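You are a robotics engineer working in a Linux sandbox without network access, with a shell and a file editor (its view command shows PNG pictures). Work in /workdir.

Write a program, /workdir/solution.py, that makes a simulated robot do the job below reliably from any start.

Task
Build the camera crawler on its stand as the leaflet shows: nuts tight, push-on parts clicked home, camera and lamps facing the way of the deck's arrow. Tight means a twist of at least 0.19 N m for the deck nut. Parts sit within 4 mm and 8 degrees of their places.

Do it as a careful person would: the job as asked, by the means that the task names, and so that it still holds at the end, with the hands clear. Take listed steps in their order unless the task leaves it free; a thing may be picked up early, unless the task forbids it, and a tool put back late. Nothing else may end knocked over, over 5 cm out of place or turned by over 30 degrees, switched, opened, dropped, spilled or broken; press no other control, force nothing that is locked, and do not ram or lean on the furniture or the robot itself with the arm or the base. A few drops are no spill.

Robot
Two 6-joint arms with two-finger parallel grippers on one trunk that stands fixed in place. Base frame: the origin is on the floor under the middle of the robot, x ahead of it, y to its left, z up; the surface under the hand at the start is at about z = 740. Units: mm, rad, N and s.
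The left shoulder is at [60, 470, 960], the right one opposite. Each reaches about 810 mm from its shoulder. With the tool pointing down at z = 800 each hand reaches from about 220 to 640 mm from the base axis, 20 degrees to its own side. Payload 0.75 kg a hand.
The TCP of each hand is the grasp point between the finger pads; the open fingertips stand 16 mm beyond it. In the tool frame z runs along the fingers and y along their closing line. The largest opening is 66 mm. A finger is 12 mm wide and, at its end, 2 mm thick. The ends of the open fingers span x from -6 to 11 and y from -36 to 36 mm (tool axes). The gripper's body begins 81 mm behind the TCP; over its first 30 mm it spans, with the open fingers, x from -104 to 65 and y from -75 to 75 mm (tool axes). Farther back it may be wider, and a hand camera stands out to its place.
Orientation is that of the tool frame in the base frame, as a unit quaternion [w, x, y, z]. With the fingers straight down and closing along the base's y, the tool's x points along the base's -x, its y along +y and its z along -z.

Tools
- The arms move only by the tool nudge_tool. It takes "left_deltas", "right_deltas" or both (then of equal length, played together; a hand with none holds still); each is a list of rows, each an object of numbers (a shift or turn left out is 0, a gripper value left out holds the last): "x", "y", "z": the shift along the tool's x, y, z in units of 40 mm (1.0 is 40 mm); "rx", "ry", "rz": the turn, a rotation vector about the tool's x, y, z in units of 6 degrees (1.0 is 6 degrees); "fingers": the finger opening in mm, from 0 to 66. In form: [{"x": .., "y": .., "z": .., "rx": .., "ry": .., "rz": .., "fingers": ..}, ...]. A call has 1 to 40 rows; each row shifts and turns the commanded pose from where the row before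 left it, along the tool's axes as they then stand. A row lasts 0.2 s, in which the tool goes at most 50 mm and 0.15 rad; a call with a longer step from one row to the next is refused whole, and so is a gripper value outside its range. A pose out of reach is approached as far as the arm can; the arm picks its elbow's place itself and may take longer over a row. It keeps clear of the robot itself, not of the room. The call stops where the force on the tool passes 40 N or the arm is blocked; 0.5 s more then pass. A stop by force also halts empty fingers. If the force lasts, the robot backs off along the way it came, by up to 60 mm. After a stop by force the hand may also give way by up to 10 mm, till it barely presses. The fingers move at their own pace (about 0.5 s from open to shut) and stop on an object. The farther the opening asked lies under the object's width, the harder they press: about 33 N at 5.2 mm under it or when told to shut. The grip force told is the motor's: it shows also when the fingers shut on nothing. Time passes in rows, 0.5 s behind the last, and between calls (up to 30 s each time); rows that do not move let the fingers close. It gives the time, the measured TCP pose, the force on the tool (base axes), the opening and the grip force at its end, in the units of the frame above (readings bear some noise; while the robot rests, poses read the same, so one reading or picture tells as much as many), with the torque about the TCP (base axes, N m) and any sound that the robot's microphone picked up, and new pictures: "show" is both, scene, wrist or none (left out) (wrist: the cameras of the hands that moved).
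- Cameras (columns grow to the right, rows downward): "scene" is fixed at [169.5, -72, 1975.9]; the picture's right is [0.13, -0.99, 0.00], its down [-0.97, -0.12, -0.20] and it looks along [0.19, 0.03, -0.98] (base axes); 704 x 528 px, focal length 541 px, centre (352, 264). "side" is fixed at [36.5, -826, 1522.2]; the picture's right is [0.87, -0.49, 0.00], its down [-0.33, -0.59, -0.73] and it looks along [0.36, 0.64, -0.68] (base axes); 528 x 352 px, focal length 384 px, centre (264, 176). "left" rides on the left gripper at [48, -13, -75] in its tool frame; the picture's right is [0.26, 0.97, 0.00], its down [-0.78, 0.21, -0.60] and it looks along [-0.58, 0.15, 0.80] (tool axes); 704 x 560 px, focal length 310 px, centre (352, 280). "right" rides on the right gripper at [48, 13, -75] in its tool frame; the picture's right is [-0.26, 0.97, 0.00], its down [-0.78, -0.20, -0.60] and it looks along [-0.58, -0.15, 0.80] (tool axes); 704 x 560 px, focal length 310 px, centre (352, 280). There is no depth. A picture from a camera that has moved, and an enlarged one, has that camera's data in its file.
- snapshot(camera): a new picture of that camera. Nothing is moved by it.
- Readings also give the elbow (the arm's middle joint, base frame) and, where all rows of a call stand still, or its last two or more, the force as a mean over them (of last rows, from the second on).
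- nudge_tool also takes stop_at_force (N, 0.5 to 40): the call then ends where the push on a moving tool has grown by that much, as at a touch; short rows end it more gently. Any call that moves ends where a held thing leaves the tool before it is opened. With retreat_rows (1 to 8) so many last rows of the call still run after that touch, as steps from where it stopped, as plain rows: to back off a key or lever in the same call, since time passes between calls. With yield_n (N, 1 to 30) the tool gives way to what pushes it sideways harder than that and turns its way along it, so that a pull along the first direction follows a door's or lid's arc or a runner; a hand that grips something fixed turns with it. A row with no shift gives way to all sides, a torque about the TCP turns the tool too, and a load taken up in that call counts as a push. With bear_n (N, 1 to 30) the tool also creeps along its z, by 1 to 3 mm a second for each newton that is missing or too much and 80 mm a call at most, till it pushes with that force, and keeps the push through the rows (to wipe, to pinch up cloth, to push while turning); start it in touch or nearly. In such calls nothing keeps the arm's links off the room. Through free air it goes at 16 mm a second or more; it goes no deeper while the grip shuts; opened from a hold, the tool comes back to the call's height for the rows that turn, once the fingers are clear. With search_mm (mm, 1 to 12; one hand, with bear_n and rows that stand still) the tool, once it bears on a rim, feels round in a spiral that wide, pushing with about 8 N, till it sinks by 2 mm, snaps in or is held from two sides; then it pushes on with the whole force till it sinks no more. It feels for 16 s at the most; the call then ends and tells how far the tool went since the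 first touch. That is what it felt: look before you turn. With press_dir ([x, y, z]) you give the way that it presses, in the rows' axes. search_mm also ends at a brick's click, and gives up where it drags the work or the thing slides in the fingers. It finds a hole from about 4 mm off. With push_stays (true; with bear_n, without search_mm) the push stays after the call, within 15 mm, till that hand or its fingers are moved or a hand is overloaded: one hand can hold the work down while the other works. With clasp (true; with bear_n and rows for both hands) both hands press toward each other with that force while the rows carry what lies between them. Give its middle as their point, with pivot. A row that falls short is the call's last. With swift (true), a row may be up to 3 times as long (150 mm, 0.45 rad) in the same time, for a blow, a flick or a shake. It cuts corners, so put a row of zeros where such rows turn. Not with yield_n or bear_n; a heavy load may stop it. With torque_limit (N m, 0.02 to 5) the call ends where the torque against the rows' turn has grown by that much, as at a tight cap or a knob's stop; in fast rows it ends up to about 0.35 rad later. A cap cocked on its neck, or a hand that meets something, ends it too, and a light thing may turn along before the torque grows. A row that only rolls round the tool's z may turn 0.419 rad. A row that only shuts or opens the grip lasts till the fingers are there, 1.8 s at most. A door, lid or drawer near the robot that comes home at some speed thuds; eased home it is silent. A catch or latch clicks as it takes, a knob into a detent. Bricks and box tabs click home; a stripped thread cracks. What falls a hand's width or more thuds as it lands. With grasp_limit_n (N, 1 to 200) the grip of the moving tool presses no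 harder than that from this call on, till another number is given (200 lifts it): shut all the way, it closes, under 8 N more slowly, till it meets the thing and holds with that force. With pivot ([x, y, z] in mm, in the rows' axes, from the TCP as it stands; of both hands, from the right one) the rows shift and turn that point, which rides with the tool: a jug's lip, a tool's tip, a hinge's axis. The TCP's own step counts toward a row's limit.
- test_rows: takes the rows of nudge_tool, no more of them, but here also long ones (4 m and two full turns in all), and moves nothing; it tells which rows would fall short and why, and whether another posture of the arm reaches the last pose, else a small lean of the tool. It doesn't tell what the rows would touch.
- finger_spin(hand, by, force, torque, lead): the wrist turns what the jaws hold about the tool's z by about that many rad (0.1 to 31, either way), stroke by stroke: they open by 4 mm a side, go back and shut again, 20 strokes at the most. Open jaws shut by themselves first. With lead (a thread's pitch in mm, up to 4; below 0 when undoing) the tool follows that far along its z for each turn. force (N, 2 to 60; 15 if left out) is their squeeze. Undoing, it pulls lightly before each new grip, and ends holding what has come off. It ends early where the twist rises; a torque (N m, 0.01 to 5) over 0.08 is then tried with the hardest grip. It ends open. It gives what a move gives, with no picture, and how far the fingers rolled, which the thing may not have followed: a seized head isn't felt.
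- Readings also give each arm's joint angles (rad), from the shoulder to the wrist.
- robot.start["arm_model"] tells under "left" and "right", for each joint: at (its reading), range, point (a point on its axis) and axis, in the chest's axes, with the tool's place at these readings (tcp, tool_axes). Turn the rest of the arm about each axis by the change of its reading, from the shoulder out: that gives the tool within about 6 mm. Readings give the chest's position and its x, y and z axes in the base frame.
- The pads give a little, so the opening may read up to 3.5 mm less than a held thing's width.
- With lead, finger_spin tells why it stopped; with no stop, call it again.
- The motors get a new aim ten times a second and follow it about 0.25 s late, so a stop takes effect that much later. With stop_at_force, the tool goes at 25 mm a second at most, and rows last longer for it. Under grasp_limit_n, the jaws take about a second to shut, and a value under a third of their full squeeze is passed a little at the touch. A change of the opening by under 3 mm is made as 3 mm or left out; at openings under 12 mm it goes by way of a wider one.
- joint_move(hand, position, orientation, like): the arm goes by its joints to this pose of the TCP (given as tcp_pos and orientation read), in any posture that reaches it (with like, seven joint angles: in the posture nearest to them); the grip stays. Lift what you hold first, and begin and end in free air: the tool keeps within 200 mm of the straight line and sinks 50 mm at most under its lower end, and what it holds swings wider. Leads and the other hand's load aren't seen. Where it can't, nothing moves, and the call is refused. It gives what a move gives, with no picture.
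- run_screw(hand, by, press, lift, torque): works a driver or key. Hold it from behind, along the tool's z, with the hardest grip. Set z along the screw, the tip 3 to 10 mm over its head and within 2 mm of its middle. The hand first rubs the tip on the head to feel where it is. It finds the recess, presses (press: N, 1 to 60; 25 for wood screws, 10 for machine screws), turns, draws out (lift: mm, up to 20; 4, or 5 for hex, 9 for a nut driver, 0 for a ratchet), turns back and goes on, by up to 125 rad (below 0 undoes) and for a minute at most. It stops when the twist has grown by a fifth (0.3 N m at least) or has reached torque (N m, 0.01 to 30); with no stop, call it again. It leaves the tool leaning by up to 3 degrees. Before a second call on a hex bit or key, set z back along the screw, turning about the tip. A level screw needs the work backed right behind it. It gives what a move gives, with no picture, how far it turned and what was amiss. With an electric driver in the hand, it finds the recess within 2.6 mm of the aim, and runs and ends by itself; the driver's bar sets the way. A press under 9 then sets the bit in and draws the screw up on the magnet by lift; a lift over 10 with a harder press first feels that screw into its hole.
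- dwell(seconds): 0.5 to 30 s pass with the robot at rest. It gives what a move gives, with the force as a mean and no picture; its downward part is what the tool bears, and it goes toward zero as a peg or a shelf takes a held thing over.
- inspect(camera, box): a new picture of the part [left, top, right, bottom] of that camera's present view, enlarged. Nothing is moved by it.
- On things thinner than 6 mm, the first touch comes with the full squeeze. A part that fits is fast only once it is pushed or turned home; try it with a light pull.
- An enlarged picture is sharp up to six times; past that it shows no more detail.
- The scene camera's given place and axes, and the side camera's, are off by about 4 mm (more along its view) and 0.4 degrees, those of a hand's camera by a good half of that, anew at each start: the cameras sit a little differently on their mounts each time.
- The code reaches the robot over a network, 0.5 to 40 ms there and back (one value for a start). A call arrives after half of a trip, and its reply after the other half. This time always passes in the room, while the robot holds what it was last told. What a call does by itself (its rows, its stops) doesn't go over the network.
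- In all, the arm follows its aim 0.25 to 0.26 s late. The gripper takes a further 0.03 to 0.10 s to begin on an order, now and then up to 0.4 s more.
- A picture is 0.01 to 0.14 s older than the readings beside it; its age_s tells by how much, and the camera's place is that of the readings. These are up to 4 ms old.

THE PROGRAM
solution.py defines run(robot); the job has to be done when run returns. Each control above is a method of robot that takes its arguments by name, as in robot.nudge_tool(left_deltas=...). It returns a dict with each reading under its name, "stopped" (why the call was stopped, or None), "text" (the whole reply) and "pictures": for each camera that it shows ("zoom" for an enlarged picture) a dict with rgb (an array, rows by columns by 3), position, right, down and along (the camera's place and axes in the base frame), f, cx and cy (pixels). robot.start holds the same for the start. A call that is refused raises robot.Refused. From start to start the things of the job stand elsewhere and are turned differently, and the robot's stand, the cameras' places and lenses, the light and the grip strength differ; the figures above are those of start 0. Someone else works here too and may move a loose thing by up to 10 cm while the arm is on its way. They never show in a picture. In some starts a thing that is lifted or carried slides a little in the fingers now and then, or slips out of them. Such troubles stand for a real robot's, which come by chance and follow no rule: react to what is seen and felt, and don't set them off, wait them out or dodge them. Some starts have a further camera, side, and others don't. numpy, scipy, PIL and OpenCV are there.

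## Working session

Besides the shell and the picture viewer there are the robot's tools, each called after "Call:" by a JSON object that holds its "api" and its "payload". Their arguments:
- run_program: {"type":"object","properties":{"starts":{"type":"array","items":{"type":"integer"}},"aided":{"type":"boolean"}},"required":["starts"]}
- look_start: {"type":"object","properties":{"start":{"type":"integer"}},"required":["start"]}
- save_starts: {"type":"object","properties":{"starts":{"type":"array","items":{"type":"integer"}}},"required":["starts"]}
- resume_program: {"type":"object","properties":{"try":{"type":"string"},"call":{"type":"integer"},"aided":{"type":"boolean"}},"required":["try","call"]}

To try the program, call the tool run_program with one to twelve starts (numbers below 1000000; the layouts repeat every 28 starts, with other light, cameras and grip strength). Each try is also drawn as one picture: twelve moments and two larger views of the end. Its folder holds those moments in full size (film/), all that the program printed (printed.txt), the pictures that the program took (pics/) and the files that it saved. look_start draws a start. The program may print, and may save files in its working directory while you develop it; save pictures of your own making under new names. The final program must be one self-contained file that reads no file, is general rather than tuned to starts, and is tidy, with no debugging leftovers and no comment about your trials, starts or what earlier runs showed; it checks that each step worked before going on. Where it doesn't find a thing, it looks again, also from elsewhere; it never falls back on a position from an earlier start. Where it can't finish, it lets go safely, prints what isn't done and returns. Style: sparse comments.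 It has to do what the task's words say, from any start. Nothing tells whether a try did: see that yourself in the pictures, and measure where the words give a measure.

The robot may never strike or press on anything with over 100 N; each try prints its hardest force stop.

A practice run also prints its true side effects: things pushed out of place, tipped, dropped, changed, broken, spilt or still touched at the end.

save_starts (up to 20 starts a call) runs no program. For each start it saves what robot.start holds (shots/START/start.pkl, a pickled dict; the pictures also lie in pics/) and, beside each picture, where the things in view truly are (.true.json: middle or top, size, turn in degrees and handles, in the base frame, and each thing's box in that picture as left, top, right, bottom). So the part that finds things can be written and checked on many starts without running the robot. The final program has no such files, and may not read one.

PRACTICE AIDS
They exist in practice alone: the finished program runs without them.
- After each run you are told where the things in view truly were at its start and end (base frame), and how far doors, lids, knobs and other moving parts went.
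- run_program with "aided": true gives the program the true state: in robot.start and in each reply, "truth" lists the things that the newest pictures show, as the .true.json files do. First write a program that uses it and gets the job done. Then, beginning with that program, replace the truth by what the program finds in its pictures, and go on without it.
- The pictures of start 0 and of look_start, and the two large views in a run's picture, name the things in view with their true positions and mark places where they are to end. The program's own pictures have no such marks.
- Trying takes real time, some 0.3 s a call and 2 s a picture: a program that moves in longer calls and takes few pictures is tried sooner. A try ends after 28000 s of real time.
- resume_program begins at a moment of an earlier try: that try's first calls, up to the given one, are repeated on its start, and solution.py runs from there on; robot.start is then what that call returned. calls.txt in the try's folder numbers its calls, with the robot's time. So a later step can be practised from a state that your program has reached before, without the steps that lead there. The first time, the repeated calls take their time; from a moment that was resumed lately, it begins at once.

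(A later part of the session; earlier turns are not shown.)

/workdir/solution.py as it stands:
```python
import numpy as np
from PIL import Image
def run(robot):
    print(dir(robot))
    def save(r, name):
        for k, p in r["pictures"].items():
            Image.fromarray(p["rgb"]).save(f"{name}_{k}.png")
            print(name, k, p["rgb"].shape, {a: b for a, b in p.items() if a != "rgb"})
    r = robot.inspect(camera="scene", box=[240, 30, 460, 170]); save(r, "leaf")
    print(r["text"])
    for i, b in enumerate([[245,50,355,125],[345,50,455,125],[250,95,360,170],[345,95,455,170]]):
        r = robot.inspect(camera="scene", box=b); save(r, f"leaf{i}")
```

View /workdir/pics/leaf.png

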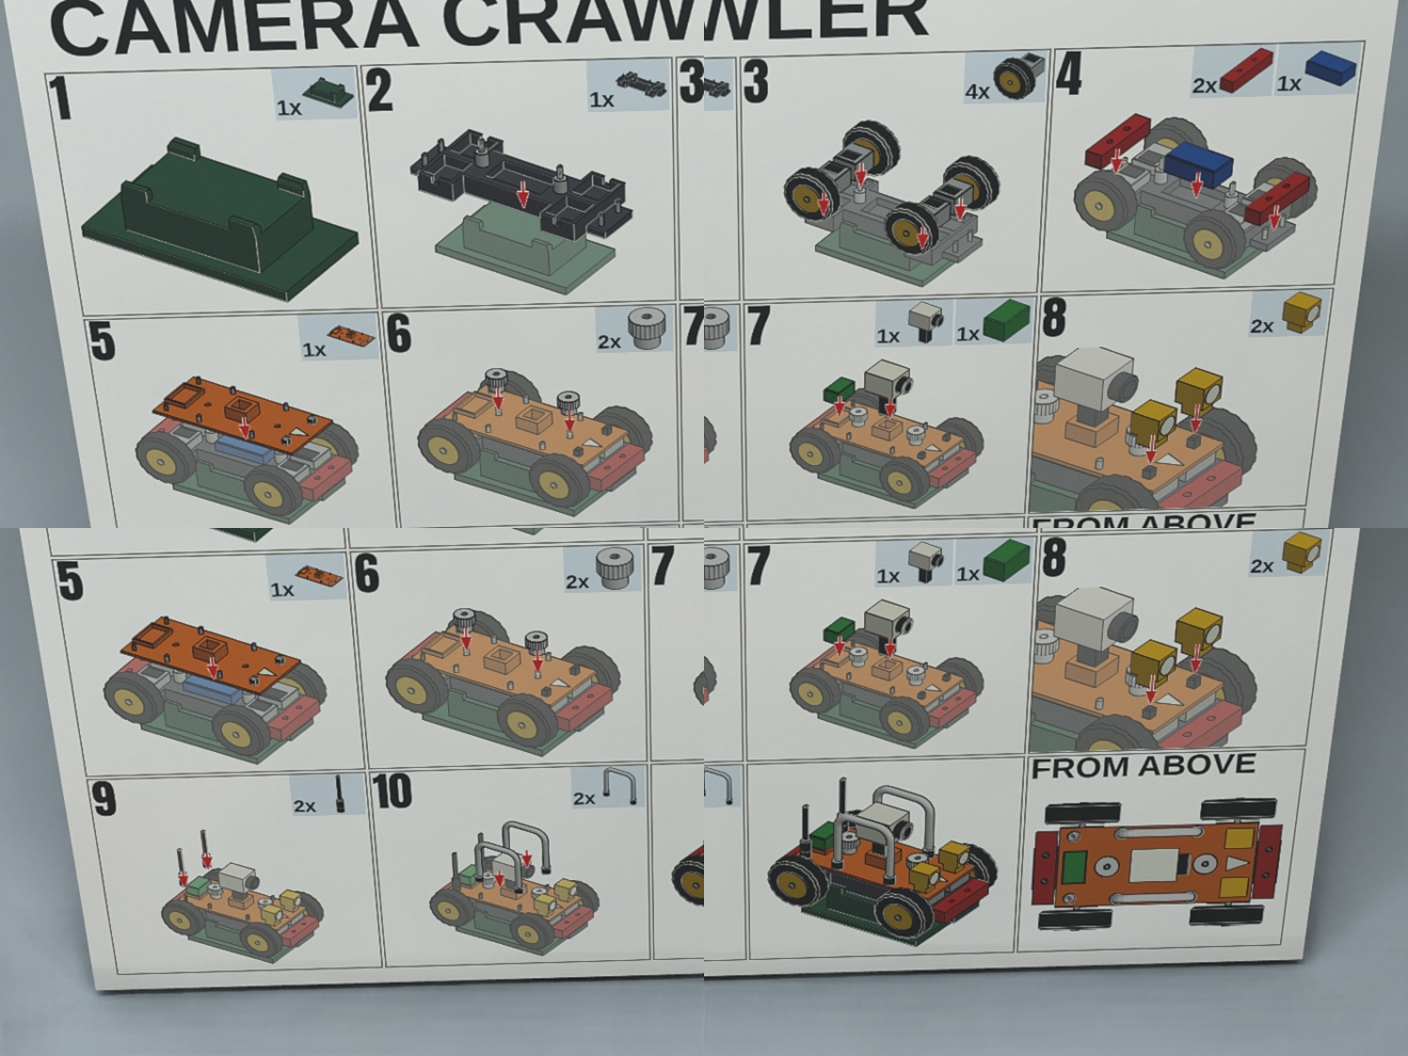

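```bash
cd /workdir; cat > tab.py <<'EOF'
import json,glob,collections
T={}
for s in range(40):
    th={}
    for f in glob.glob(f'shots/{s}/pics/*.true.json'):
        for t in json.load(open(f))['things']:
            th[(t['name'],tuple(t.get('centre',t.get('top'))))]=t
    T[s]=list(th.values())
names=sorted({t['name'] for s in T for t in T[s]})
if __name__=='__main__':
  print(names)
  print(set(k for s in T for t in T[s] for k in t))
  for n in names:
    print('==',n,{tuple(t['size']) for s in T for t in T[s] if t['name']==n})
    print(' '.join(f"[{s}] "+' '.join(f"({t['centre'][0]:.0f},{t['centre'][1]:.0f},{t['centre'][2]:.0f} y{t['yaw']:.0f} t{t['tilt']})" for t in T[s] if t['name']==n) for s in range(28)))
EOF
python3 tab.py
```

```text
['battery pack', 'crawler bumper', 'crawler chassis', 'crawler deck', 'deck nut', 'drive wheel unit', 'mast camera', 'radio receiver', 'roll bar', 'work stand']
{'yaw', 'name', 'box', 'centre', 'size', 'foot_top_z', 'tilt'}
== battery pack {(70.0, 35.0, 27.0)}
[0] (492,161,760 y112 t11) [1] (376,254,762 y-86 t0) [2] (417,373,762 y-91 t0) [3] (405,467,762 y28 t0) [4] (410,216,762 y84 t0) [5] (426,244,762 y-91 t0) [6] (405,284,762 y-97 t0) [7] (422,242,762 y-84 t0) [8] (420,362,762 y-90 t0) [9] (416,323,762 y-105 t0) [10] (424,352,762 y-85 t0) [11] (410,499,762 y-113 t0) [12] (356,345,762 y-98 t0) [13] (357,321,762 y-89 t0) [14] (413,487,762 y-87 t0) [15] (421,210,762 y-105 t0) [16] (417,277,762 y-87 t0) [17] (370,362,762 y-90 t0) [18] (370,439,762 y-88 t0) [19] (442,360,762 y-89 t0) [20] (408,257,762 y-93 t0) [21] (440,381,762 y-93 t0) [22] (409,215,762 y-91 t0) [23] (465,294,761 y115 t13) [24] (425,417,762 y-89 t0) [25] (376,382,762 y-86 t0) [26] (409,364,762 y-93 t0) [27] (410,366,762 y-88 t0)
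== crawler bumper {(22.0, 90.0, 20.0)}
[0] (296,-490,757 y-171 t9) (404,-541,750 y56 t0) [1] (295,-328,759 y173 t0) (520,-510,750 y147 t0) [2] (371,-222,759 y-54 t0) (337,-391,750 y-173 t0) [3] (405,-447,750 y-37 t0) (294,-327,759 y-176 t0) [4] (783,-473,750 y-118 t0) (340,-366,759 y-96 t0) [5] (304,-408,750 y173 t0) (413,-530,750 y79 t0) [6] (549,-517,750 y-125 t0) (345,-533,750 y172 t0) [7] (586,-94,750 y23 t0) (335,-377,759 y155 t0) [8] (338,-234,759 y31 t0) (352,-406,750 y3 t0) [9] (573,-433,750 y-7 t0) (383,-311,759 y-90 t0) [10] (663,-308,759 y-64 t0) (398,-366,755 y-139 t7) [11] (380,-214,750 y-72 t0) (362,-120,759 y-63 t0) [12] (325,56,750 y95 t0) (660,-437,750 y85 t0) [13] (507,-448,750 y-18 t0) (286,-379,759 y-7 t0) [14] (376,63,750 y81 t0) (533,-324,750 y-14 t0) [15] (349,-380,759 y-47 t0) (317,-216,756 y-13 t19) [16] (353,-376,759 y6 t0) (419,-438,758 y-25 t10) [17] (356,-426,750 y106 t0) (333,-311,759 y-90 t0) [18] (566,-391,750 y-74 t0) (306,-126,759 y-60 t0) [19] (627,-498,750 y83 t0) (333,-205,759 y40 t0) [20] (383,-359,759 y-90 t0) (458,-501,750 y-128 t0) [21] (645,-397,750 y159 t0) (342,-228,759 y-126 t0) [22] (366,-395,759 y-95 t0) (615,-576,750 y-28 t0) [23] (383,-272,759 y-58 t0) (355,-138,750 y179 t0) [24] (338,-384,750 y-165 t0) (354,-264,759 y-179 t0) [25] (392,-395,750 y-12 t0) (363,-224,759 y-93 t0) [26] (336,-113,759 y-93 t0) (383,-311,759 y-90 t0) [27] (403,24,750 y-114 t0) (477,-396,750 y158 t0)
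== crawler chassis {(250.0, 99.0, 61.0)}
[0] (436,473,776 y159 t4) [1] (398,450,779 y-162 t0) [2] (483,593,778 y-91 t3) [3] (522,577,777 y6 t7) [4] (502,465,777 y170 t6) [5] (462,469,776 y-1 t7) [6] (539,455,779 y-6 t0) [7] (456,420,779 y-173 t0) [8] (443,580,777 y170 t6) [9] (530,610,777 y-169 t6) [10] (475,547,779 y93 t0) [11] (491,774,778 y-56 t4) [12] (512,469,779 y-111 t0) [13] (429,461,779 y1 t0) [14] (448,617,779 y165 t0) [15] (558,471,778 y77 t4) [16] (454,435,779 y174 t0) [17] (387,582,778 y155 t5) [18] (438,648,779 y42 t5) [19] (444,555,779 y-145 t0) [20] (441,458,779 y77 t4) [21] (463,599,779 y-158 t0) [22] (530,436,778 y84 t3) [23] (555,497,779 y-1 t0) [24] (537,641,778 y-109 t3) [25] (412,591,778 y10 t8) [26] (454,556,779 y81 t0) [27] (436,557,779 y-142 t0)
== crawler deck {(200.0, 96.0, 22.0)}
[0] (541,292,766 y2 t8) [1] (506,239,765 y122 t4) [2] (554,371,769 y-1 t0) [3] (545,357,769 y0 t0) [4] (555,243,769 y-2 t0) [5] (563,241,769 y-1 t0) [6] (541,268,769 y-7 t0) [7] (558,256,769 y6 t0) [8] (600,339,767 y-82 t8) [9] (558,384,769 y2 t0) [10] (560,365,769 y5 t0) [11] (557,548,769 y0 t0) [12] (500,257,769 y-13 t0) [13] (494,324,769 y1 t0) [14] (557,462,769 y0 t0) [15] (561,255,769 y0 t0) [16] (564,227,764 y-133 t7) [17] (512,322,769 y14 t0) [18] (507,443,769 y2 t0) [19] (541,300,764 y81 t8) [20] (545,250,769 y-3 t0) [21] (581,410,769 y-2 t0) [22] (546,214,769 y-1 t0) [23] (620,297,764 y-1 t16) [24] (562,420,769 y1 t0) [25] (513,391,769 y4 t0) [26] (546,356,769 y-3 t0) [27] (547,371,769 y2 t0)
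== deck nut {(25.0, 25.0, 25.0)}
[0] (317,-165,752 y86 t0) (695,-302,752 y-116 t0) [1] (546,-73,752 y67 t0) (359,-110,752 y-58 t0) [2] (419,-310,761 y-21 t0) (431,-417,752 y-81 t0) [3] (266,-222,752 y30 t0) (415,-101,752 y-91 t0) [4] (401,-11,752 y-12 t0) (377,-280,761 y-55 t0) [5] (418,-15,752 y-63 t0) (409,45,752 y-128 t0) [6] (315,-293,752 y-170 t0) (336,-369,761 y133 t0) [7] (512,-478,752 y-32 t0) (304,-80,752 y-16 t0) [8] (471,-357,752 y84 t0) (412,114,752 y-55 t0) [9] (412,110,752 y118 t0) (334,-84,761 y-35 t0) [10] (394,221,752 y56 t0) (397,51,752 y-78 t0) [11] (611,200,752 y-17 t0) (332,80,761 y-26 t0) [12] (313,5,752 y124 t0) (388,-311,761 y70 t0) [13] (352,-415,752 y176 t0) (619,-77,752 y-24 t0) [14] (478,-279,752 y-132 t0) (302,-146,752 y164 t0) [15] (423,63,752 y100 t0) (410,7,752 y148 t0) [16] (412,-26,752 y119 t0) (317,-294,761 y121 t0) [17] (411,14,752 y-120 t0) (433,-78,761 y-102 t0) [18] (468,54,752 y104 t0) (263,-202,752 y31 t0) [19] (363,-448,752 y-8 t0) (326,-40,752 y-126 t0) [20] (299,-404,752 y10 t0) (351,-80,752 y-53 t0) [21] (412,161,752 y137 t0) (468,-363,752 y142 t0) [22] (314,86,752 y-126 t0) (386,-284,761 y-35 t0) [23] (680,-234,761 y-57 t0) (658,-66,761 y-28 t0) [24] (639,32,752 y-160 t0) (334,58,752 y170 t0) [25] (286,-31,752 y164 t90) (372,114,752 y-35 t0) [26] (644,-406,752 y-122 t0) (431,97,752 y39 t0) [27] (397,-236,761 y174 t0) (358,-375,752 y27 t0)
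== drive wheel unit {(76.0, 72.0, 76.0)}
[0] (479,-251,787 y-90 t0) (479,-339,787 y-90 t0) (361,-71,768 y-97 t26) (652,-465,769 y-70 t30) [1] (581,-318,787 y-23 t0) (479,-289,787 y-90 t0) (569,-201,787 y-90 t0) (425,-494,768 y2 t26) [2] (498,-45,772 y140 t17) (529,-189,787 y-90 t0) (619,-101,787 y-90 t0) (619,-189,787 y-90 t0) [3] (384,62,768 y-149 t26) (479,-239,787 y-90 t0) (569,-151,787 y-90 t0) (569,-239,787 y-90 t0) [4] (366,-119,768 y-163 t25) (527,-285,787 y-91 t0) (619,-199,787 y-91 t0) (617,-287,787 y-91 t0) [5] (515,-137,768 y93 t26) (529,-289,787 y-90 t0) (623,-40,768 y7 t26) (619,-289,787 y-90 t0) [6] (466,-121,768 y-145 t26) (529,-289,787 y-90 t0) (336,-213,772 y90 t34) (690,-437,770 y26 t32) [7] (348,-111,769 y34 t90) (529,-289,787 y-90 t0) (619,-201,787 y-90 t0) (619,-289,787 y-90 t0) [8] (492,-35,772 y171 t17) (529,-189,787 y-90 t0) (652,-384,769 y174 t90) (619,-189,787 y-90 t0) [9] (529,-101,787 y-90 t0) (529,-189,787 y-90 t0) (620,38,768 y180 t26) (619,-189,787 y-90 t0) [10] (500,-34,772 y-176 t17) (533,-189,787 y-90 t0) (623,-101,787 y-90 t0) (387,-264,777 y-112 t26) [11] (529,99,787 y-90 t0) (529,11,787 y-90 t0) (619,99,787 y-90 t0) (619,11,787 y-90 t0) [12] (479,-151,787 y-90 t0) (479,-239,787 y-90 t0) (569,-151,787 y-90 t0) (569,-239,787 y-90 t0) [13] (322,-38,768 y-117 t26) (479,-239,787 y-90 t0) (569,-151,787 y-90 t0) (569,-239,787 y-90 t0) [14] (620,-277,768 y-1 t26) (529,-89,787 y-90 t0) (512,95,768 y-140 t26) (690,-201,768 y-179 t26) [15] (563,-465,769 y176 t156) (529,-289,787 y-90 t0) (716,-235,768 y19 t26) (567,-126,768 y90 t26) [16] (697,-402,768 y-163 t26) (514,-288,787 y-89 t0) (636,-257,787 y88 t0) (571,-487,768 y10 t26) [17] (516,-33,770 y65 t32) (479,-189,787 y-90 t0) (653,-332,768 y88 t26) (305,-42,772 y160 t17) [18] (479,-51,787 y-90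 t0) (479,-139,787 y-90 t0) (653,-298,768 y164 t26) (569,-139,787 y-90 t0) [19] (504,-149,787 y-90 t0) (503,-237,787 y-90 t0) (594,-149,787 y-90 t0) (630,-283,775 y86 t61) [20] (505,-125,771 y12 t34) (529,-289,787 y-90 t0) (619,-201,787 y-90 t0) (634,-318,787 y45 t0) [21] (351,27,768 y176 t26) (510,-186,787 y-91 t0) (518,-3,768 y2 t26) (600,-187,787 y-91 t0) [22] (433,14,768 y-93 t26) (518,-338,787 y-95 t0) (615,-258,787 y-95 t0) (608,-346,787 y-95 t0) [23] (567,-44,771 y-80 t34) (579,-189,787 y-90 t0) (583,-393,768 y-142 t26) (686,-326,778 y9 t1) [24] (536,28,769 y-27 t90) (529,-139,787 y-90 t0) (619,-51,787 y-90 t0) (619,-139,787 y-90 t0) [25] (479,-101,787 y-90 t0) (479,-189,787 y-90 t0) (550,-30,768 y93 t26) (666,-161,768 y-171 t26) [26] (529,-101,787 y-90 t0) (529,-189,787 y-90 t0) (720,-309,768 y-8 t26) (619,-189,787 y-90 t0) [27] (452,126,768 y69 t26) (529,-189,787 y-90 t0) (619,-101,787 y-90 t0) (619,-189,787 y-90 t0)
== mast camera {(60.0, 40.0, 82.0)}
[0] (479,-162,760 y3 t90) [1] (624,-434,769 y-50 t98) [2] (681,-369,760 y-32 t90) [3] (598,-396,760 y11 t90) [4] (584,-488,760 y-139 t90) [5] (674,-404,760 y110 t90) [6] (485,-205,769 y-6 t90) [7] (636,-463,761 y-144 t78) [8] (540,-395,760 y-170 t90) [9] (665,-371,760 y-10 t90) [10] (615,-365,760 y29 t90) [11] (432,185,760 y-113 t90) [12] (360,-429,759 y-162 t76) [13] (654,-348,760 y33 t90) [14] (621,125,760 y37 t90) [15] (454,-134,761 y-92 t90) [16] (581,-159,760 y-178 t90) [17] (339,-241,769 y-92 t90) [18] (588,23,763 y68 t86) [19] (619,-411,763 y-113 t86) [20] (673,-447,760 y5 t90) [21] (540,-406,760 y174 t90) [22] (773,-497,760 y130 t90) [23] (475,-406,760 y-152 t90) [24] (630,-296,764 y-101 t87) [25] (609,-305,769 y-2 t90) [26] (337,-183,769 y157 t90) [27] (661,-343,763 y-38 t90)
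== radio receiver {(24.0, 40.0, 24.0)}
[0] (313,339,761 y157 t0) [1] (316,310,761 y84 t0) [2] (363,18,752 y15 t0) [3] (329,470,761 y49 t0) [4] (419,132,752 y-83 t0) [5] (305,410,752 y-174 t0) [6] (355,389,761 y-89 t0) [7] (308,305,757 y103 t19) [8] (302,439,752 y-178 t0) [9] (331,367,761 y150 t0) [10] (328,293,759 y88 t23) [11] (353,306,752 y-39 t0) [12] (352,168,752 y-91 t0) [13] (610,197,752 y28 t0) [14] (533,363,752 y32 t0) [15] (337,5,752 y55 t0) [16] (412,183,752 y-96 t0) [17] (296,258,752 y-121 t0) [18] (349,282,752 y-104 t0) [19] (360,318,761 y-173 t0) [20] (321,289,761 y21 t0) [21] (658,212,752 y-79 t0) [22] (320,310,761 y117 t0) [23] (427,18,752 y57 t0) [24] (437,254,752 y-139 t0) [25] (453,275,752 y-82 t0) [26] (440,246,752 y120 t0) [27] (320,53,752 y87 t0)
== roll bar {(90.0, 14.0, 99.0)}
[0] (467,-413,799 y0 t0) (467,-459,799 y0 t0) [1] (467,-363,799 y0 t0) (467,-409,799 y0 t0) [2] (517,-263,799 y0 t0) (517,-309,799 y0 t0) [3] (467,-313,799 y0 t0) (467,-359,799 y0 t0) [4] (514,-359,799 y-1 t0) (513,-405,799 y-1 t0) [5] (517,-363,799 y0 t0) (517,-409,799 y0 t0) [6] (517,-363,799 y0 t0) (517,-409,799 y0 t0) [7] (517,-363,799 y0 t0) (517,-409,799 y0 t0) [8] (517,-263,799 y0 t0) (517,-309,799 y0 t0) [9] (517,-263,799 y0 t0) (517,-309,799 y0 t0) [10] (521,-263,799 y0 t0) (521,-309,799 y0 t0) [11] (517,-63,799 y0 t0) (517,-109,799 y0 t0) [12] (467,-313,799 y0 t0) (467,-359,799 y0 t0) [13] (467,-313,799 y0 t0) (467,-359,799 y0 t0) [14] (517,-163,799 y0 t0) (517,-209,799 y0 t0) [15] (517,-363,799 y0 t0) (517,-409,799 y0 t0) [16] (504,-362,799 y1 t0) (505,-408,799 y1 t0) [17] (467,-263,799 y0 t0) (467,-309,799 y0 t0) [18] (467,-213,799 y0 t0) (467,-259,799 y0 t0) [19] (491,-311,799 y0 t0) (491,-357,799 y0 t0) [20] (517,-363,799 y0 t0) (517,-409,799 y0 t0) [21] (498,-260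,799 y-1 t0) (497,-306,799 y-1 t0) [22] (500,-410,799 y-5 t0) (496,-456,799 y-5 t0) [23] (567,-263,799 y0 t0) (567,-309,799 y0 t0) [24] (517,-213,799 y0 t0) (517,-259,799 y0 t0) [25] (467,-263,799 y0 t0) (467,-309,799 y0 t0) [26] (517,-263,799 y0 t0) (517,-309,799 y0 t0) [27] (517,-263,799 y0 t0) (517,-309,799 y0 t0)
== work stand {(170.0, 96.0, 56.0)}
[0] (512,-15,768 y-118 t0) [1] (453,37,768 y-178 t0) [2] (579,162,768 y95 t0) [3] (535,34,768 y-121 t0) [4] (521,21,768 y-90 t0) [5] (520,20,768 y-90 t0) [6] (513,52,768 y171 t0) [7] (541,52,768 y168 t0) [8] (521,130,768 y-94 t0) [9] (520,120,768 y-90 t0) [10] (564,138,768 y114 t0) [11] (560,325,768 y-21 t0) [12] (515,44,768 y174 t0) [13] (489,58,768 y-135 t0) [14] (577,256,768 y167 t0) [15] (579,46,768 y-24 t0) [16] (579,-14,768 y36 t0) [17] (531,130,768 y78 t0) [18] (488,196,768 y-149 t0) [19] (502,31,768 y72 t0) [20] (511,-26,768 y179 t0) [21] (561,108,768 y166 t0) [22] (572,-75,768 y50 t0) [23] (616,167,768 y-8 t0) [24] (501,151,768 y179 t0) [25] (510,143,768 y23 t0) [26] (552,87,768 y-126 t0) [27] (594,156,768 y87 t0)
```

```bash
cd /workdir; python3 - <<'EOF'
import pickle,numpy as np
np.set_printoptions(precision=2,suppress=True,linewidth=200)
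for s in list(range(0,40)):
    d=pickle.load(open(f'shots/{s}/start.pkl','rb'))
    p=d['pictures']; c=p['scene']
    print(s,c['position'].round(),c['along'],c['f'],c['rgb'].shape[:2],'side' in p and p['side']['position'].round(),p['left']['f'],p['right']['f'],np.round(d['left_tcp_pos']),np.round(d['right_tcp_pos']),d['chest position'])
EOF
which gcc cc g++ clang; python3 --version; pip list 2>/dev/null | head -30; lscpu | grep -E "Model name|Flags" | cut -c1-300
```

```text
0 [ 170.  -72. 1976.] [ 0.19  0.03 -0.98] 541.0 (528, 704) [  36. -826. 1522.] 310.1 310.1 [ 286.   38. 1051.] [ 346. -233. 1092.] [0.0, -0.1, 960.0]
1 [ 168.  105. 1954.] [ 0.16 -0.14 -0.98] 467.5 (528, 704) [ 694. -724. 1627.] 310.1 310.1 [ 348.   58. 1000.] [ 410. -341. 1067.] [0.3, -0.1, 960.1]
2 [ -49.  440. 2288.] [ 0.28 -0.25 -0.93] 725.3 (528, 704) [ 164. 1076. 1485.] 310.1 310.1 [333. 116. 986.] [ 331. -256. 1072.] [0.1, 0.2, 959.9]
3 [ -76.   32. 2265.] [ 0.29  0.03 -0.96] 725.3 (528, 704) [ -125. -1296.  1997.] 310.1 310.1 [ 281.   67. 1063.] [ 390. -215. 1004.] [-0.0, -0.1, 960.1]
4 [ 661.  -22. 2009.] [-0.15  0.02 -0.99] 619.0 (528, 704) [  61. -854. 1492.] 310.1 310.1 [342.  86. 964.] [ 374. -184.  993.] [0.1, 0.0, 959.9]
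5 [ 136.  277. 1886.] [ 0.14 -0.22 -0.96] 462.1 (528, 704) [-101. -858. 1905.] 310.1 310.1 [348.  61. 963.] [ 423. -336. 1062.] [-0.1, 0.1, 959.9]
6 [ 148.  146. 1933.] [ 0.27 -0.19 -0.94] 610.0 (528, 704) [ -401. -1301.  1912.] 310.1 310.1 [ 330.  126. 1015.] [ 315. -159. 1056.] [-0.0, -0.1, 960.0]
7 [ 379.  135. 1967.] [ 0.01 -0.11 -0.99] 480.5 (528, 704) [ 178. -774. 1622.] 310.1 310.1 [ 328.  132. 1033.] [ 422. -227.  989.] [0.2, -0.1, 960.0]
8 [ 228.  -52. 1977.] [ 0.2   0.09 -0.98] 559.5 (528, 704) [ 148. -785. 1478.] 310.1 310.1 [ 334.  116. 1030.] [ 316. -158. 1047.] [0.1, -0.1, 960.0]
9 [ 130.  -88. 1965.] [ 0.22  0.1  -0.97] 570.6 (528, 704) [ 239. -808. 1499.] 310.1 310.1 [ 372.  192. 1027.] [ 330. -124.  998.] [-0.0, 0.1, 960.0]
10 [ 531.  208. 1991.] [-0.08 -0.1  -0.99] 528.2 (528, 704) [ 255. -768. 1492.] 310.1 310.1 [ 360.  212. 1017.] [ 324. -141. 1056.] [0.0, 0.2, 960.0]
11 [  -4.  283. 2268.] [ 0.27  0.04 -0.96] 725.3 (528, 704) [ -11. 1054. 1570.] 310.1 310.1 [ 366.  275. 1013.] [341. -86. 964.] [-0.0, 0.0, 960.2]
12 [ 516.   26. 1993.] [-0.1   0.01 -0.99] 582.0 (528, 704) [ 144.  922. 1508.] 310.1 310.1 [ 346.   67. 1032.] [ 374. -187.  991.] [0.3, 0.2, 960.0]
13 [ 155.  266. 1878.] [ 0.12 -0.25 -0.96] 459.6 (528, 704) [ 324. -628. 1706.] 310.1 310.1 [ 328.  132. 1033.] [ 346. -235. 1036.] [-0.0, -0.0, 960.0]
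14 [  44.  346. 2218.] [ 0.25 -0.17 -0.95] 724.4 (528, 704) [ 271. -445. 1726.] 310.1 310.1 [ 418.  326. 1023.] [ 279.  -75. 1050.] [0.1, -0.2, 960.1]
15 [ -58. -173. 2230.] [ 0.31  0.1  -0.95] 725.3 (528, 704) [   92. -1061.  1726.] 310.1 310.1 [347.  62. 964.] [ 363. -208. 1035.] [-0.0, -0.1, 960.1]
16 [ 147.   65. 1886.] [ 0.25 -0.14 -0.96] 599.6 (528, 704) [ 203.  693. 1593.] 310.1 310.1 [ 280.   76. 1077.] [ 336. -249. 1093.] [0.0, -0.1, 960.1]
17 [  10.  110. 2282.] [ 0.25  0.02 -0.97] 725.3 (528, 704) [ 789. -367. 1765.] 310.1 310.1 [ 341.   92. 1028.] [ 321. -147. 1061.] [-0.0, -0.0, 960.0]
18 [ 293.  -29. 2016.] [ 0.12  0.08 -0.99] 510.5 (528, 704) [  37.  921. 1678.] 310.1 310.1 [ 264.  120. 1091.] [ 326. -136. 1022.] [-0.0, 0.1, 959.8]
19 [ -36. -243. 2300.] [ 0.3   0.14 -0.94] 725.3 (528, 704) [ 165. -864. 1496.] 310.1 310.1 [387. 155. 965.] [ 363. -206.  990.] [-0.1, 0.0, 960.2]
20 [ 142.  -66. 1963.] [ 0.24  0.06 -0.97] 575.4 (528, 704) [ 256. -808. 1580.] 310.1 310.1 [ 289.    7. 1044.] [ 422. -378. 1014.] [0.0, 0.1, 959.9]
21 [ 242. -114. 1981.] [ 0.15  0.1  -0.98] 533.0 (528, 704) [ 914. -587. 1596.] 310.1 310.1 [ 314.  164. 1088.] [ 330. -126. 1040.] [-0.0, -0.0, 959.9]
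22 [ 168.  245. 1969.] [ 0.23 -0.22 -0.95] 453.8 (528, 704) [-163. -960. 1871.] 310.1 310.1 [345.  73. 964.] [ 320. -269. 1070.] [0.0, -0.1, 960.0]
23 [ 154.   26. 1889.] [ 0.27 -0.01 -0.96] 588.9 (528, 704) [  -94. -1065.  2173.] 310.1 310.1 [ 337.  105. 1044.] [ 379. -174.  990.] [-0.1, -0.1, 960.1]
24 [ 734.  115. 2319.] [-0.12  0.02 -0.99] 725.3 (528, 704) [ 205. -702. 1527.] 310.1 310.1 [ 366.  202. 1024.] [342. -82. 992.] [-0.2, -0.1, 960.1]
25 [ -46.  404. 2199.] [ 0.26 -0.21 -0.94] 725.3 (528, 704) [  99.  870. 1554.] 310.1 310.1 [ 317.  156. 1037.] [ 338.  -98. 1038.] [-0.1, -0.1, 960.0]
26 [ 702.   41. 1964.] [-0.17  0.03 -0.99] 587.0 (528, 704) [  10. -613. 2054.] 310.1 310.1 [ 272.  100. 1073.] [ 327. -133. 1012.] [-0.1, -0.1, 960.0]
27 [  22.   14. 2279.] [ 0.26  0.05 -0.96] 725.3 (528, 704) [  -76. -1306.  1937.] 310.1 310.1 [386. 158. 965.] [ 387. -154.  964.] [-0.0, -0.1, 960.0]
28 [ 132. -309. 1924.] [ 0.16  0.14 -0.98] 497.7 (528, 704) [ -231. -1429.  1883.] 310.1 310.1 [ 345.   75. 1017.] [ 416. -288. 1026.] [0.0, 0.1, 960.1]
29 [   4.  350. 2233.] [ 0.27 -0.23 -0.93] 660.6 (528, 704) [ 409.  850. 1532.] 310.1 310.1 [ 282.   63. 1045.] [ 332. -255. 1076.] [0.1, 0.2, 960.1]
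30 [ 180. -245. 1949.] [ 0.24  0.2  -0.95] 632.8 (528, 704) [   25. -1012.  1745.] 310.1 310.1 [ 347.   63. 1015.] [ 312. -166. 1086.] [0.1, 0.0, 960.1]
31 [ 109. -196. 1919.] [ 0.23  0.13 -0.96] 497.8 (528, 704) [ 136.  942. 1490.] 310.1 310.1 [ 274.   95. 1085.] [ 360. -210. 1008.] [0.0, -0.1, 960.1]
32 [ 795.  -87. 2336.] [-0.18  0.05 -0.98] 725.3 (528, 704) [  15.  929. 1947.] 310.1 310.1 [396. 128. 964.] [ 317. -156. 1027.] [0.0, 0.1, 960.1]
33 [ 133. -209. 1909.] [ 0.21  0.19 -0.96] 548.2 (528, 704) [ -216. -1253.  2054.] 310.1 310.1 [341.  93. 994.] [ 406. -240. 1017.] [0.0, 0.1, 959.9]
34 [ 232.  156. 1950.] [ 0.19 -0.18 -0.97] 546.0 (528, 704) [  835. -1035.  1819.] 310.1 310.1 [ 347.   65. 1003.] [ 361. -208.  998.] [0.1, 0.0, 959.9]
35 [ 185. -189. 1944.] [ 0.14  0.11 -0.98] 527.7 (528, 704) [ 233.  860. 1481.] 310.1 310.1 [ 324.  142. 1027.] [ 441. -269.  999.] [0.1, -0.0, 960.0]
36 [ 727.  201. 1943.] [-0.26 -0.12 -0.96] 546.6 (528, 704) [-265. -600. 1974.] 310.1 310.1 [ 337.  109. 1029.] [ 378. -177.  998.] [-0.1, -0.1, 960.1]
37 [  99.   54. 1973.] [ 0.26  0.04 -0.96] 596.4 (528, 704) [ 138. 1026. 1441.] 310.1 310.1 [413. 191. 964.] [ 270. -106. 1078.] [-0.1, -0.3, 959.9]
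38 [ 114. -361. 2231.] [ 0.22  0.27 -0.94] 725.3 (528, 704) [ 970.  412. 1796.] 310.1 310.1 [374. 186. 985.] [ 334. -111. 1046.] [0.0, -0.0, 959.9]
39 [ 214.  339. 1962.] [ 0.17 -0.   -0.99] 573.8 (528, 704) [-135. 1085. 1427.] 310.1 310.1 [418. 384. 994.] [ 286.  -32. 1054.] [0.0, 0.2, 960.1]
Python 3.13.15which: no gcc in (/usr/local/sbin:/usr/local/bin:/usr/sbin:/usr/bin:/sbin:/bin)
which: no cc in (/usr/local/sbin:/usr/local/bin:/usr/sbin:/usr/bin:/sbin:/bin)
which: no g++ in (/usr/local/sbin:/usr/local/bin:/usr/sbin:/usr/bin:/sbin:/bin)
which: no clang in (/usr/local/sbin:/usr/local/bin:/usr/sbin:/usr/bin:/sbin:/bin)
bash: lscpu: command not found
```

```bash
mkdir -p /workdir/dev; cd /workdir; cat > dev/base0.py <<'EOF'
import json, pickle, time
import numpy as np
from scipy.spatial.transform import Rotation as Rot
np.set_printoptions(precision=2, suppress=True, linewidth=200)
def q2R(q): return Rot.from_quat([q[1], q[2], q[3], q[0]]).as_matrix()
def R2q(R):
    q = Rot.from_matrix(R).as_quat(); return [float(q[3]), float(q[0]), float(q[1]), float(q[2])]
def Rz(a): return Rot.from_rotvec([0, 0, a]).as_matrix()
DOWN = np.diag([-1.0, 1, -1])
def pose(r, h): return np.array(r[h + "_tcp_pos"], float), q2R(r[h + "_orientation"])
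def rows_to(p0, R0, p1, R1, step=45, turn=0.14, n=None):
    w = Rot.from_matrix(R0.T @ R1).as_rotvec()
    n = n or max(1, int(np.ceil(max(np.linalg.norm(p1 - p0) / step, np.linalg.norm(w) / turn))))
    out = []
    for i in range(n):
        R = R0 @ Rot.from_rotvec(w * i / n).as_matrix()
        d = R.T @ (p1 - p0) / n / 40; t = np.degrees(w / n) / 6
        out.append(dict(x=float(d[0]), y=float(d[1]), z=float(d[2]), rx=float(t[0]), ry=float(t[1]), rz=float(t[2])))
    return out
def show(r, h, tag=""):
    p, R = pose(r, h)
    print(tag, h, "t", r["clock"], p, np.degrees(Rot.from_matrix(R @ DOWN.T).as_rotvec()), "F", r[h + "_ft_force"], "q", r[h + "_joint angles"], r["stopped"])
EOF
cat dev/base0.py > solution.py; cat >> solution.py <<'EOF'
def run(robot):
    r = robot.start
    t0=time.time()
    rows = {}
    for h, s in (("left", 1), ("right", -1)):
        p, R = pose(r, h)
        rows[h+"_deltas"] = rows_to(p, R, np.array([70, s*210., 1050]), Rz(-s*1.2) @ DOWN, n=14)
    r = robot.nudge_tool(**rows)
    print(r["text"], time.time()-t0)
    r = robot.snapshot(camera="scene")
    print(list(r.keys()), r["text"], time.time()-t0)
    truth = r["truth"]
    json.dump(truth, open("truth.json", "w"))
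    c = r["pictures"]["scene"]
    def px(P):
        d = np.array(P) - c["position"]
        return c["cx"] + c["f"] * d @ c["right"] / (d @ c["along"]), c["cy"] + c["f"] * d @ c["down"] / (d @ c["along"])
    uv = np.array([px([x, y, 750]) for x in (230, 800) for y in (-620, 880)])
    lo = np.maximum(uv.min(0), 0); hi = np.minimum(uv.max(0), [704, 528])
    w, hh = 704/3, 528/3
    nx, ny = int(np.ceil((hi[0]-lo[0])/w)), int(np.ceil((hi[1]-lo[1])/hh))
    for v in np.linspace(lo[1], hi[1]-hh, ny):
        for u in np.linspace(lo[0], hi[0]-w, nx):
            robot.inspect(camera="scene", box=[float(u), float(v), float(u+w), float(v+hh)])
            print(time.time()-t0)
EOF
```

```text
(no output)
```

Call:
{"api": "run_program", "payload": {"starts": [0,1], "aided": true}}

```text
start 0: the program ran to its end; ended at 4 s after 8 calls; force stops 0; side effects: none; picture: runs/004_start0/film.png
truly, at the start (base frame, mm): work stand middle [512.0, -15.0, 768.0], turned -118.0 degrees; crawler chassis middle [436.0, 473.0, 776.0], turned 159.0 degrees; drive wheel unit middle [479.0, -251.0, 787.0], turned -90.0 degrees; drive wheel unit middle [479.0, -339.0, 787.0], turned -90.0 degrees; drive wheel unit middle [361.0, -71.0, 768.0], turned -97.0 degrees; drive wheel unit middle [652.0, -465.0, 769.0], turned -70.0 degrees; battery pack middle [492.0, 161.0, 760.0], turned 112.0 degrees; crawler bumper middle [296.0, -490.0, 757.0], turned -171.0 degrees; crawler bumper middle [404.0, -541.0, 750.0], turned 56.0 degrees; crawler deck middle [541.0, 292.0, 766.0], turned 2.0 degrees; roll bar middle [467.0, -413.0, 799.0], turned 0.0 degrees; roll bar middle [467.0, -459.0, 799.0], turned 0.0 degrees; radio receiver middle [313.0, 339.0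, 761.0], turned 157.0 degrees; mast camera middle [479.0, -162.0, 760.0], turned 3.0 degrees; deck nut middle [317.0, -165.0, 752.0], turned 86.0 degrees; deck nut middle [695.0, -302.0, 752.0], turned -116.0 degrees
truly, at the end (base frame, mm): work stand middle [512.0, -15.0, 768.0], turned -118.0 degrees; crawler chassis middle [436.0, 473.0, 776.0], turned 159.0 degrees; drive wheel unit middle [479.0, -251.0, 787.0], turned -90.0 degrees; drive wheel unit middle [479.0, -339.0, 787.0], turned -90.0 degrees; drive wheel unit middle [361.0, -71.0, 768.0], turned -97.0 degrees; drive wheel unit middle [652.0, -465.0, 769.0], turned -70.0 degrees; battery pack middle [492.0, 161.0, 760.0], turned 112.0 degrees; crawler bumper middle [296.0, -490.0, 757.0], turned -171.0 degrees; crawler bumper middle [404.0, -541.0, 750.0], turned 56.0 degrees; crawler deck middle [541.0, 292.0, 766.0], turned 2.0 degrees; roll bar middle [467.0, -413.0, 799.0], turned 0.0 degrees; roll bar middle [467.0, -459.0, 799.0], turned 0.0 degrees; radio receiver middle [313.0, 339.0, 761.0], turned 157.0 degrees; mast camera middle [479.0, -162.0, 760.0], turned 3.0 degrees; deck nut middle [317.0, -165.0, 752.0], turned 86.0 degrees; deck nut middle [695.0, -302.0, 752.0], turned -116.0 degrees
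clock: 3.4
left_tcp_pos: [72.1, 208.5, 1051.2]
left_orientation: [0.005, 0.56, 0.828, 0.001]
left_ft_force: [0.5, -6.0, 2.6]
left_wrist_torque: [-0.08, -0.03, 0.1]
left_grip_width: 66.0
left_finger_force: 0.0
left_joint angles: [1.531, -0.323, 0.0, 1.936, -0.009, 1.525, 0.34]
left_elbow: [58.0, 509.2, 1262.9]
right_tcp_pos: [70.7, -208.9, 1048.9]
right_orientation: [0.004, -0.56, 0.829, -0.007]
right_ft_force: [-0.4, 6.7, 3.2]
right_wrist_torque: [-0.09, 0.02, -0.1]
right_grip_width: 66.0
right_finger_force: 0.0
right_joint angles: [1.541, -0.316, 0.0, 1.937, -0.014, 1.529, 0.353]
right_elbow: [59.0, -506.9, 1264.1]
left joints allow a turn about the tool's z of: [3.316, -2.618]
right joints allow a turn about the tool's z of: [2.618, -3.316]
chest position: [0.0, -0.1, 960.0]
chest axes: [[1.0, 0.0, 0.0], [0.0, 1.0, 0.0], [0.0, 0.0, 1.0]] 0.7046706676483154
['stopped', 'text', 'taken', 'truth', 'pictures'] taken 1.4308257102966309
1.9351475238800049
2.481874942779541
2.952899694442749
3.3911187648773193
3.9141902923583984
4.358276844024658

start 1: the program ran to its end; ended at 4 s after 11 calls; force stops 0; side effects: none; picture: runs/004_start1/film.png
truly, at the start (base frame, mm): work stand middle [453.0, 37.0, 768.0], turned -178.0 degrees; crawler chassis middle [398.0, 450.0, 779.0], turned -162.0 degrees; drive wheel unit middle [581.0, -318.0, 787.0], turned -23.0 degrees; drive wheel unit middle [479.0, -289.0, 787.0], turned -90.0 degrees; drive wheel unit middle [569.0, -201.0, 787.0], turned -90.0 degrees; drive wheel unit middle [425.0, -494.0, 768.0], turned 2.0 degrees; battery pack middle [376.0, 254.0, 762.0], turned -86.0 degrees; crawler bumper middle [295.0, -328.0, 759.0], turned 173.0 degrees; crawler bumper middle [520.0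, -510.0, 750.0], turned 147.0 degrees; crawler deck middle [506.0, 239.0, 765.0], turned 122.0 degrees; roll bar middle [467.0, -363.0, 799.0], turned 0.0 degrees; roll bar middle [467.0, -409.0, 799.0], turned 0.0 degrees; radio receiver middle [316.0, 310.0, 761.0], turned 84.0 degrees; mast camera middle [624.0, -434.0, 769.0], turned -50.0 degrees; deck nut middle [546.0, -73.0, 752.0], turned 67.0 degrees; deck nut middle [359.0, -110.0, 752.0], turned -58.0 degrees
truly, at the end (base frame, mm): work stand middle [453.0, 37.0, 768.0], turned -178.0 degrees; crawler chassis middle [398.0, 450.0, 779.0], turned -162.0 degrees; drive wheel unit middle [581.0, -318.0, 787.0], turned -23.0 degrees; drive wheel unit middle [479.0, -289.0, 787.0], turned -90.0 degrees; drive wheel unit middle [569.0, -201.0, 787.0], turned -90.0 degrees; drive wheel unit middle [425.0, -494.0, 768.0], turned 2.0 degrees; battery pack middle [376.0, 254.0, 762.0], turned -86.0 degrees; crawler bumper middle [295.0, -328.0, 759.0], turned 173.0 degrees; crawler bumper middle [520.0, -510.0, 750.0], turned 147.0 degrees; crawler deck middle [506.0, 239.0, 765.0], turned 122.0 degrees; roll bar middle [467.0, -363.0, 799.0], turned 0.0 degrees; roll bar middle [467.0, -409.0, 799.0], turned 0.0 degrees; radio receiver middle [316.0, 310.0, 761.0], turned 84.0 degrees; mast camera middle [624.0, -434.0, 769.0], turned -50.0 degrees; deck nut middle [546.0, -73.0, 752.0], turned 67.0 degrees; deck nut middle [359.0, -110.0, 752.0], turned -58.0 degrees
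clock: 3.4
left_tcp_pos: [72.8, 208.0, 1048.1]
left_orientation: [0.009, 0.56, 0.829, 0.002]
left_ft_force: [1.0, -5.0, 2.7]
left_wrist_torque: [-0.1, 0.04, 0.11]
left_grip_width: 66.0
left_finger_force: 0.1
left_joint angles: [1.536, -0.323, 0.0, 1.944, -0.016, 1.513, 0.347]
left_elbow: [58.9, 509.0, 1263.0]
right_tcp_pos: [71.0, -213.2, 1044.7]
right_orientation: [0.004, -0.564, 0.826, -0.011]
right_ft_force: [-0.9, -4.5, -2.7]
right_wrist_torque: [-0.09, 0.07, 0.04]
right_grip_width: 66.0
right_finger_force: 0.1
right_joint angles: [1.543, -0.325, 0.0, 1.958, -0.017, 1.522, 0.344]
right_elbow: [59.1, -509.0, 1263.0]
left joints allow a turn about the tool's z of: [3.316, -2.618]
right joints allow a turn about the tool's z of: [2.618, -3.316]
chest position: [0.3, -0.1, 960.1]
chest axes: [[1.0, 0.0, 0.0], [0.0, 1.0, 0.0], [0.0, 0.0, 1.0]] 0.7536165714263916
['stopped', 'text', 'taken', 'truth', 'pictures'] taken 1.3779821395874023
1.8011419773101807
2.276339292526245
2.7578651905059814
3.188492774963379
3.6350347995758057
4.121586084365845
4.65996789932251
5.161346435546875
5.603400945663452
```

```bash
ls /workdir/runs
```

```text
003_start0
004_start0
004_start1
```

```bash
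cd /workdir; ls runs/004_start0/pics; cat > dev/mont.py <<'EOF'
import sys
from PIL import Image
def mont(files,out,cols=2,scale=1.0):
    ims=[Image.open(f).convert('RGB') if isinstance(f,str) else Image.fromarray(f) for f in files]
    if scale!=1: ims=[i.resize((int(i.width*scale),int(i.height*scale)),Image.LANCZOS) for i in ims]
    w=max(i.width for i in ims);h=max(i.height for i in ims)
    W=Image.new('RGB',(w*min(cols,len(ims)),h*((len(ims)+cols-1)//cols)))
    for k,im in enumerate(ims): W.paste(im,((k%cols)*w,(k//cols)*h))
    W.save(out)
if __name__=='__main__':
    mont(sys.argv[3:],'/workdir/pics/m.png',int(sys.argv[1]),float(sys.argv[2]))
EOF
python3 dev/mont.py 3 0.95 runs/004_start0/pics/00*_zoom.png
```

```text
000_left.json
000_left.png
000_right.json
000_right.png
000_scene.json
000_scene.png
000_side.json
000_side.png
002_scene.json
002_scene.png
003_zoom.json
003_zoom.png
004_zoom.json
004_zoom.png
005_zoom.json
005_zoom.png
006_zoom.json
006_zoom.png
007_zoom.json
007_zoom.png
008_zoom.json
008_zoom.png
```

View /workdir/pics/m.png

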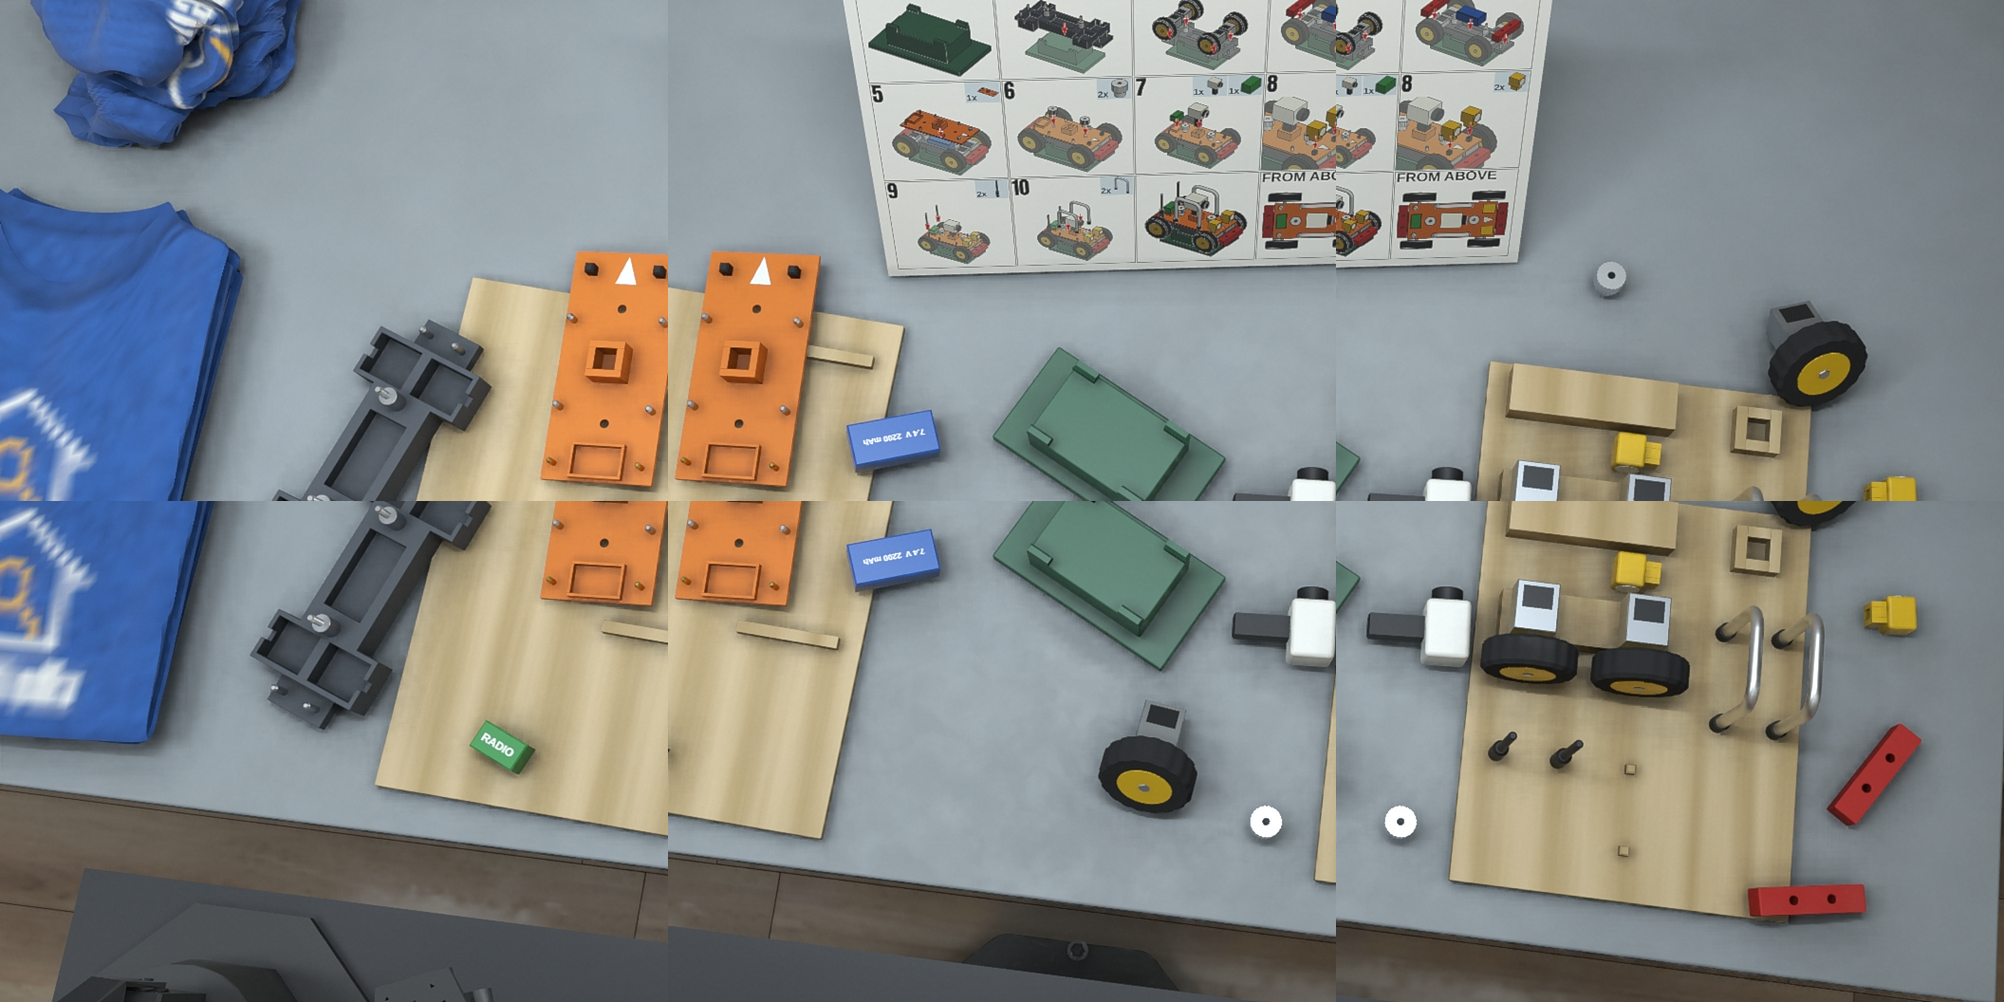

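```bash
cd /workdir; python3 -c "
import json
t=json.load(open('runs/004_start0/truth.json')); print(type(t), len(t)); print(t if isinstance(t,dict) and 0 else [ (x['name']) for x in (t if isinstance(t,list) else t['things'])]); print((t if isinstance(t,list) else t['things'])[0])"
sed -i 's/^    print(r\["text"\], time.*$//; s/^    print(list(r.keys.*$//; s/^            print(time.*$//' solution.py; tail -25 solution.py
```

```text
<class 'list'> 16
['work stand', 'crawler chassis', 'drive wheel unit', 'drive wheel unit', 'drive wheel unit', 'drive wheel unit', 'battery pack', 'crawler bumper', 'crawler bumper', 'crawler deck', 'roll bar', 'roll bar', 'radio receiver', 'mast camera', 'deck nut', 'deck nut']
{'name': 'work stand', 'centre': [512.0, -15.0, 768.0], 'size': [170.0, 96.0, 56.0], 'yaw': -118.0, 'tilt': 0, 'foot_top_z': [740.0, 796.0]}
def run(robot):
    r = robot.start
    t0=time.time()
    rows = {}
    for h, s in (("left", 1), ("right", -1)):
        p, R = pose(r, h)
        rows[h+"_deltas"] = rows_to(p, R, np.array([70, s*210., 1050]), Rz(-s*1.2) @ DOWN, n=14)
    r = robot.nudge_tool(**rows)

    r = robot.snapshot(camera="scene")

    truth = r["truth"]
    json.dump(truth, open("truth.json", "w"))
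    c = r["pictures"]["scene"]
    def px(P):
        d = np.array(P) - c["position"]
        return c["cx"] + c["f"] * d @ c["right"] / (d @ c["along"]), c["cy"] + c["f"] * d @ c["down"] / (d @ c["along"])
    uv = np.array([px([x, y, 750]) for x in (230, 800) for y in (-620, 880)])
    lo = np.maximum(uv.min(0), 0); hi = np.minimum(uv.max(0), [704, 528])
    w, hh = 704/3, 528/3
    nx, ny = int(np.ceil((hi[0]-lo[0])/w)), int(np.ceil((hi[1]-lo[1])/hh))
    for v in np.linspace(lo[1], hi[1]-hh, ny):
        for u in np.linspace(lo[0], hi[0]-w, nx):
            robot.inspect(camera="scene", box=[float(u), float(v), float(u+w), float(v+hh)])
```

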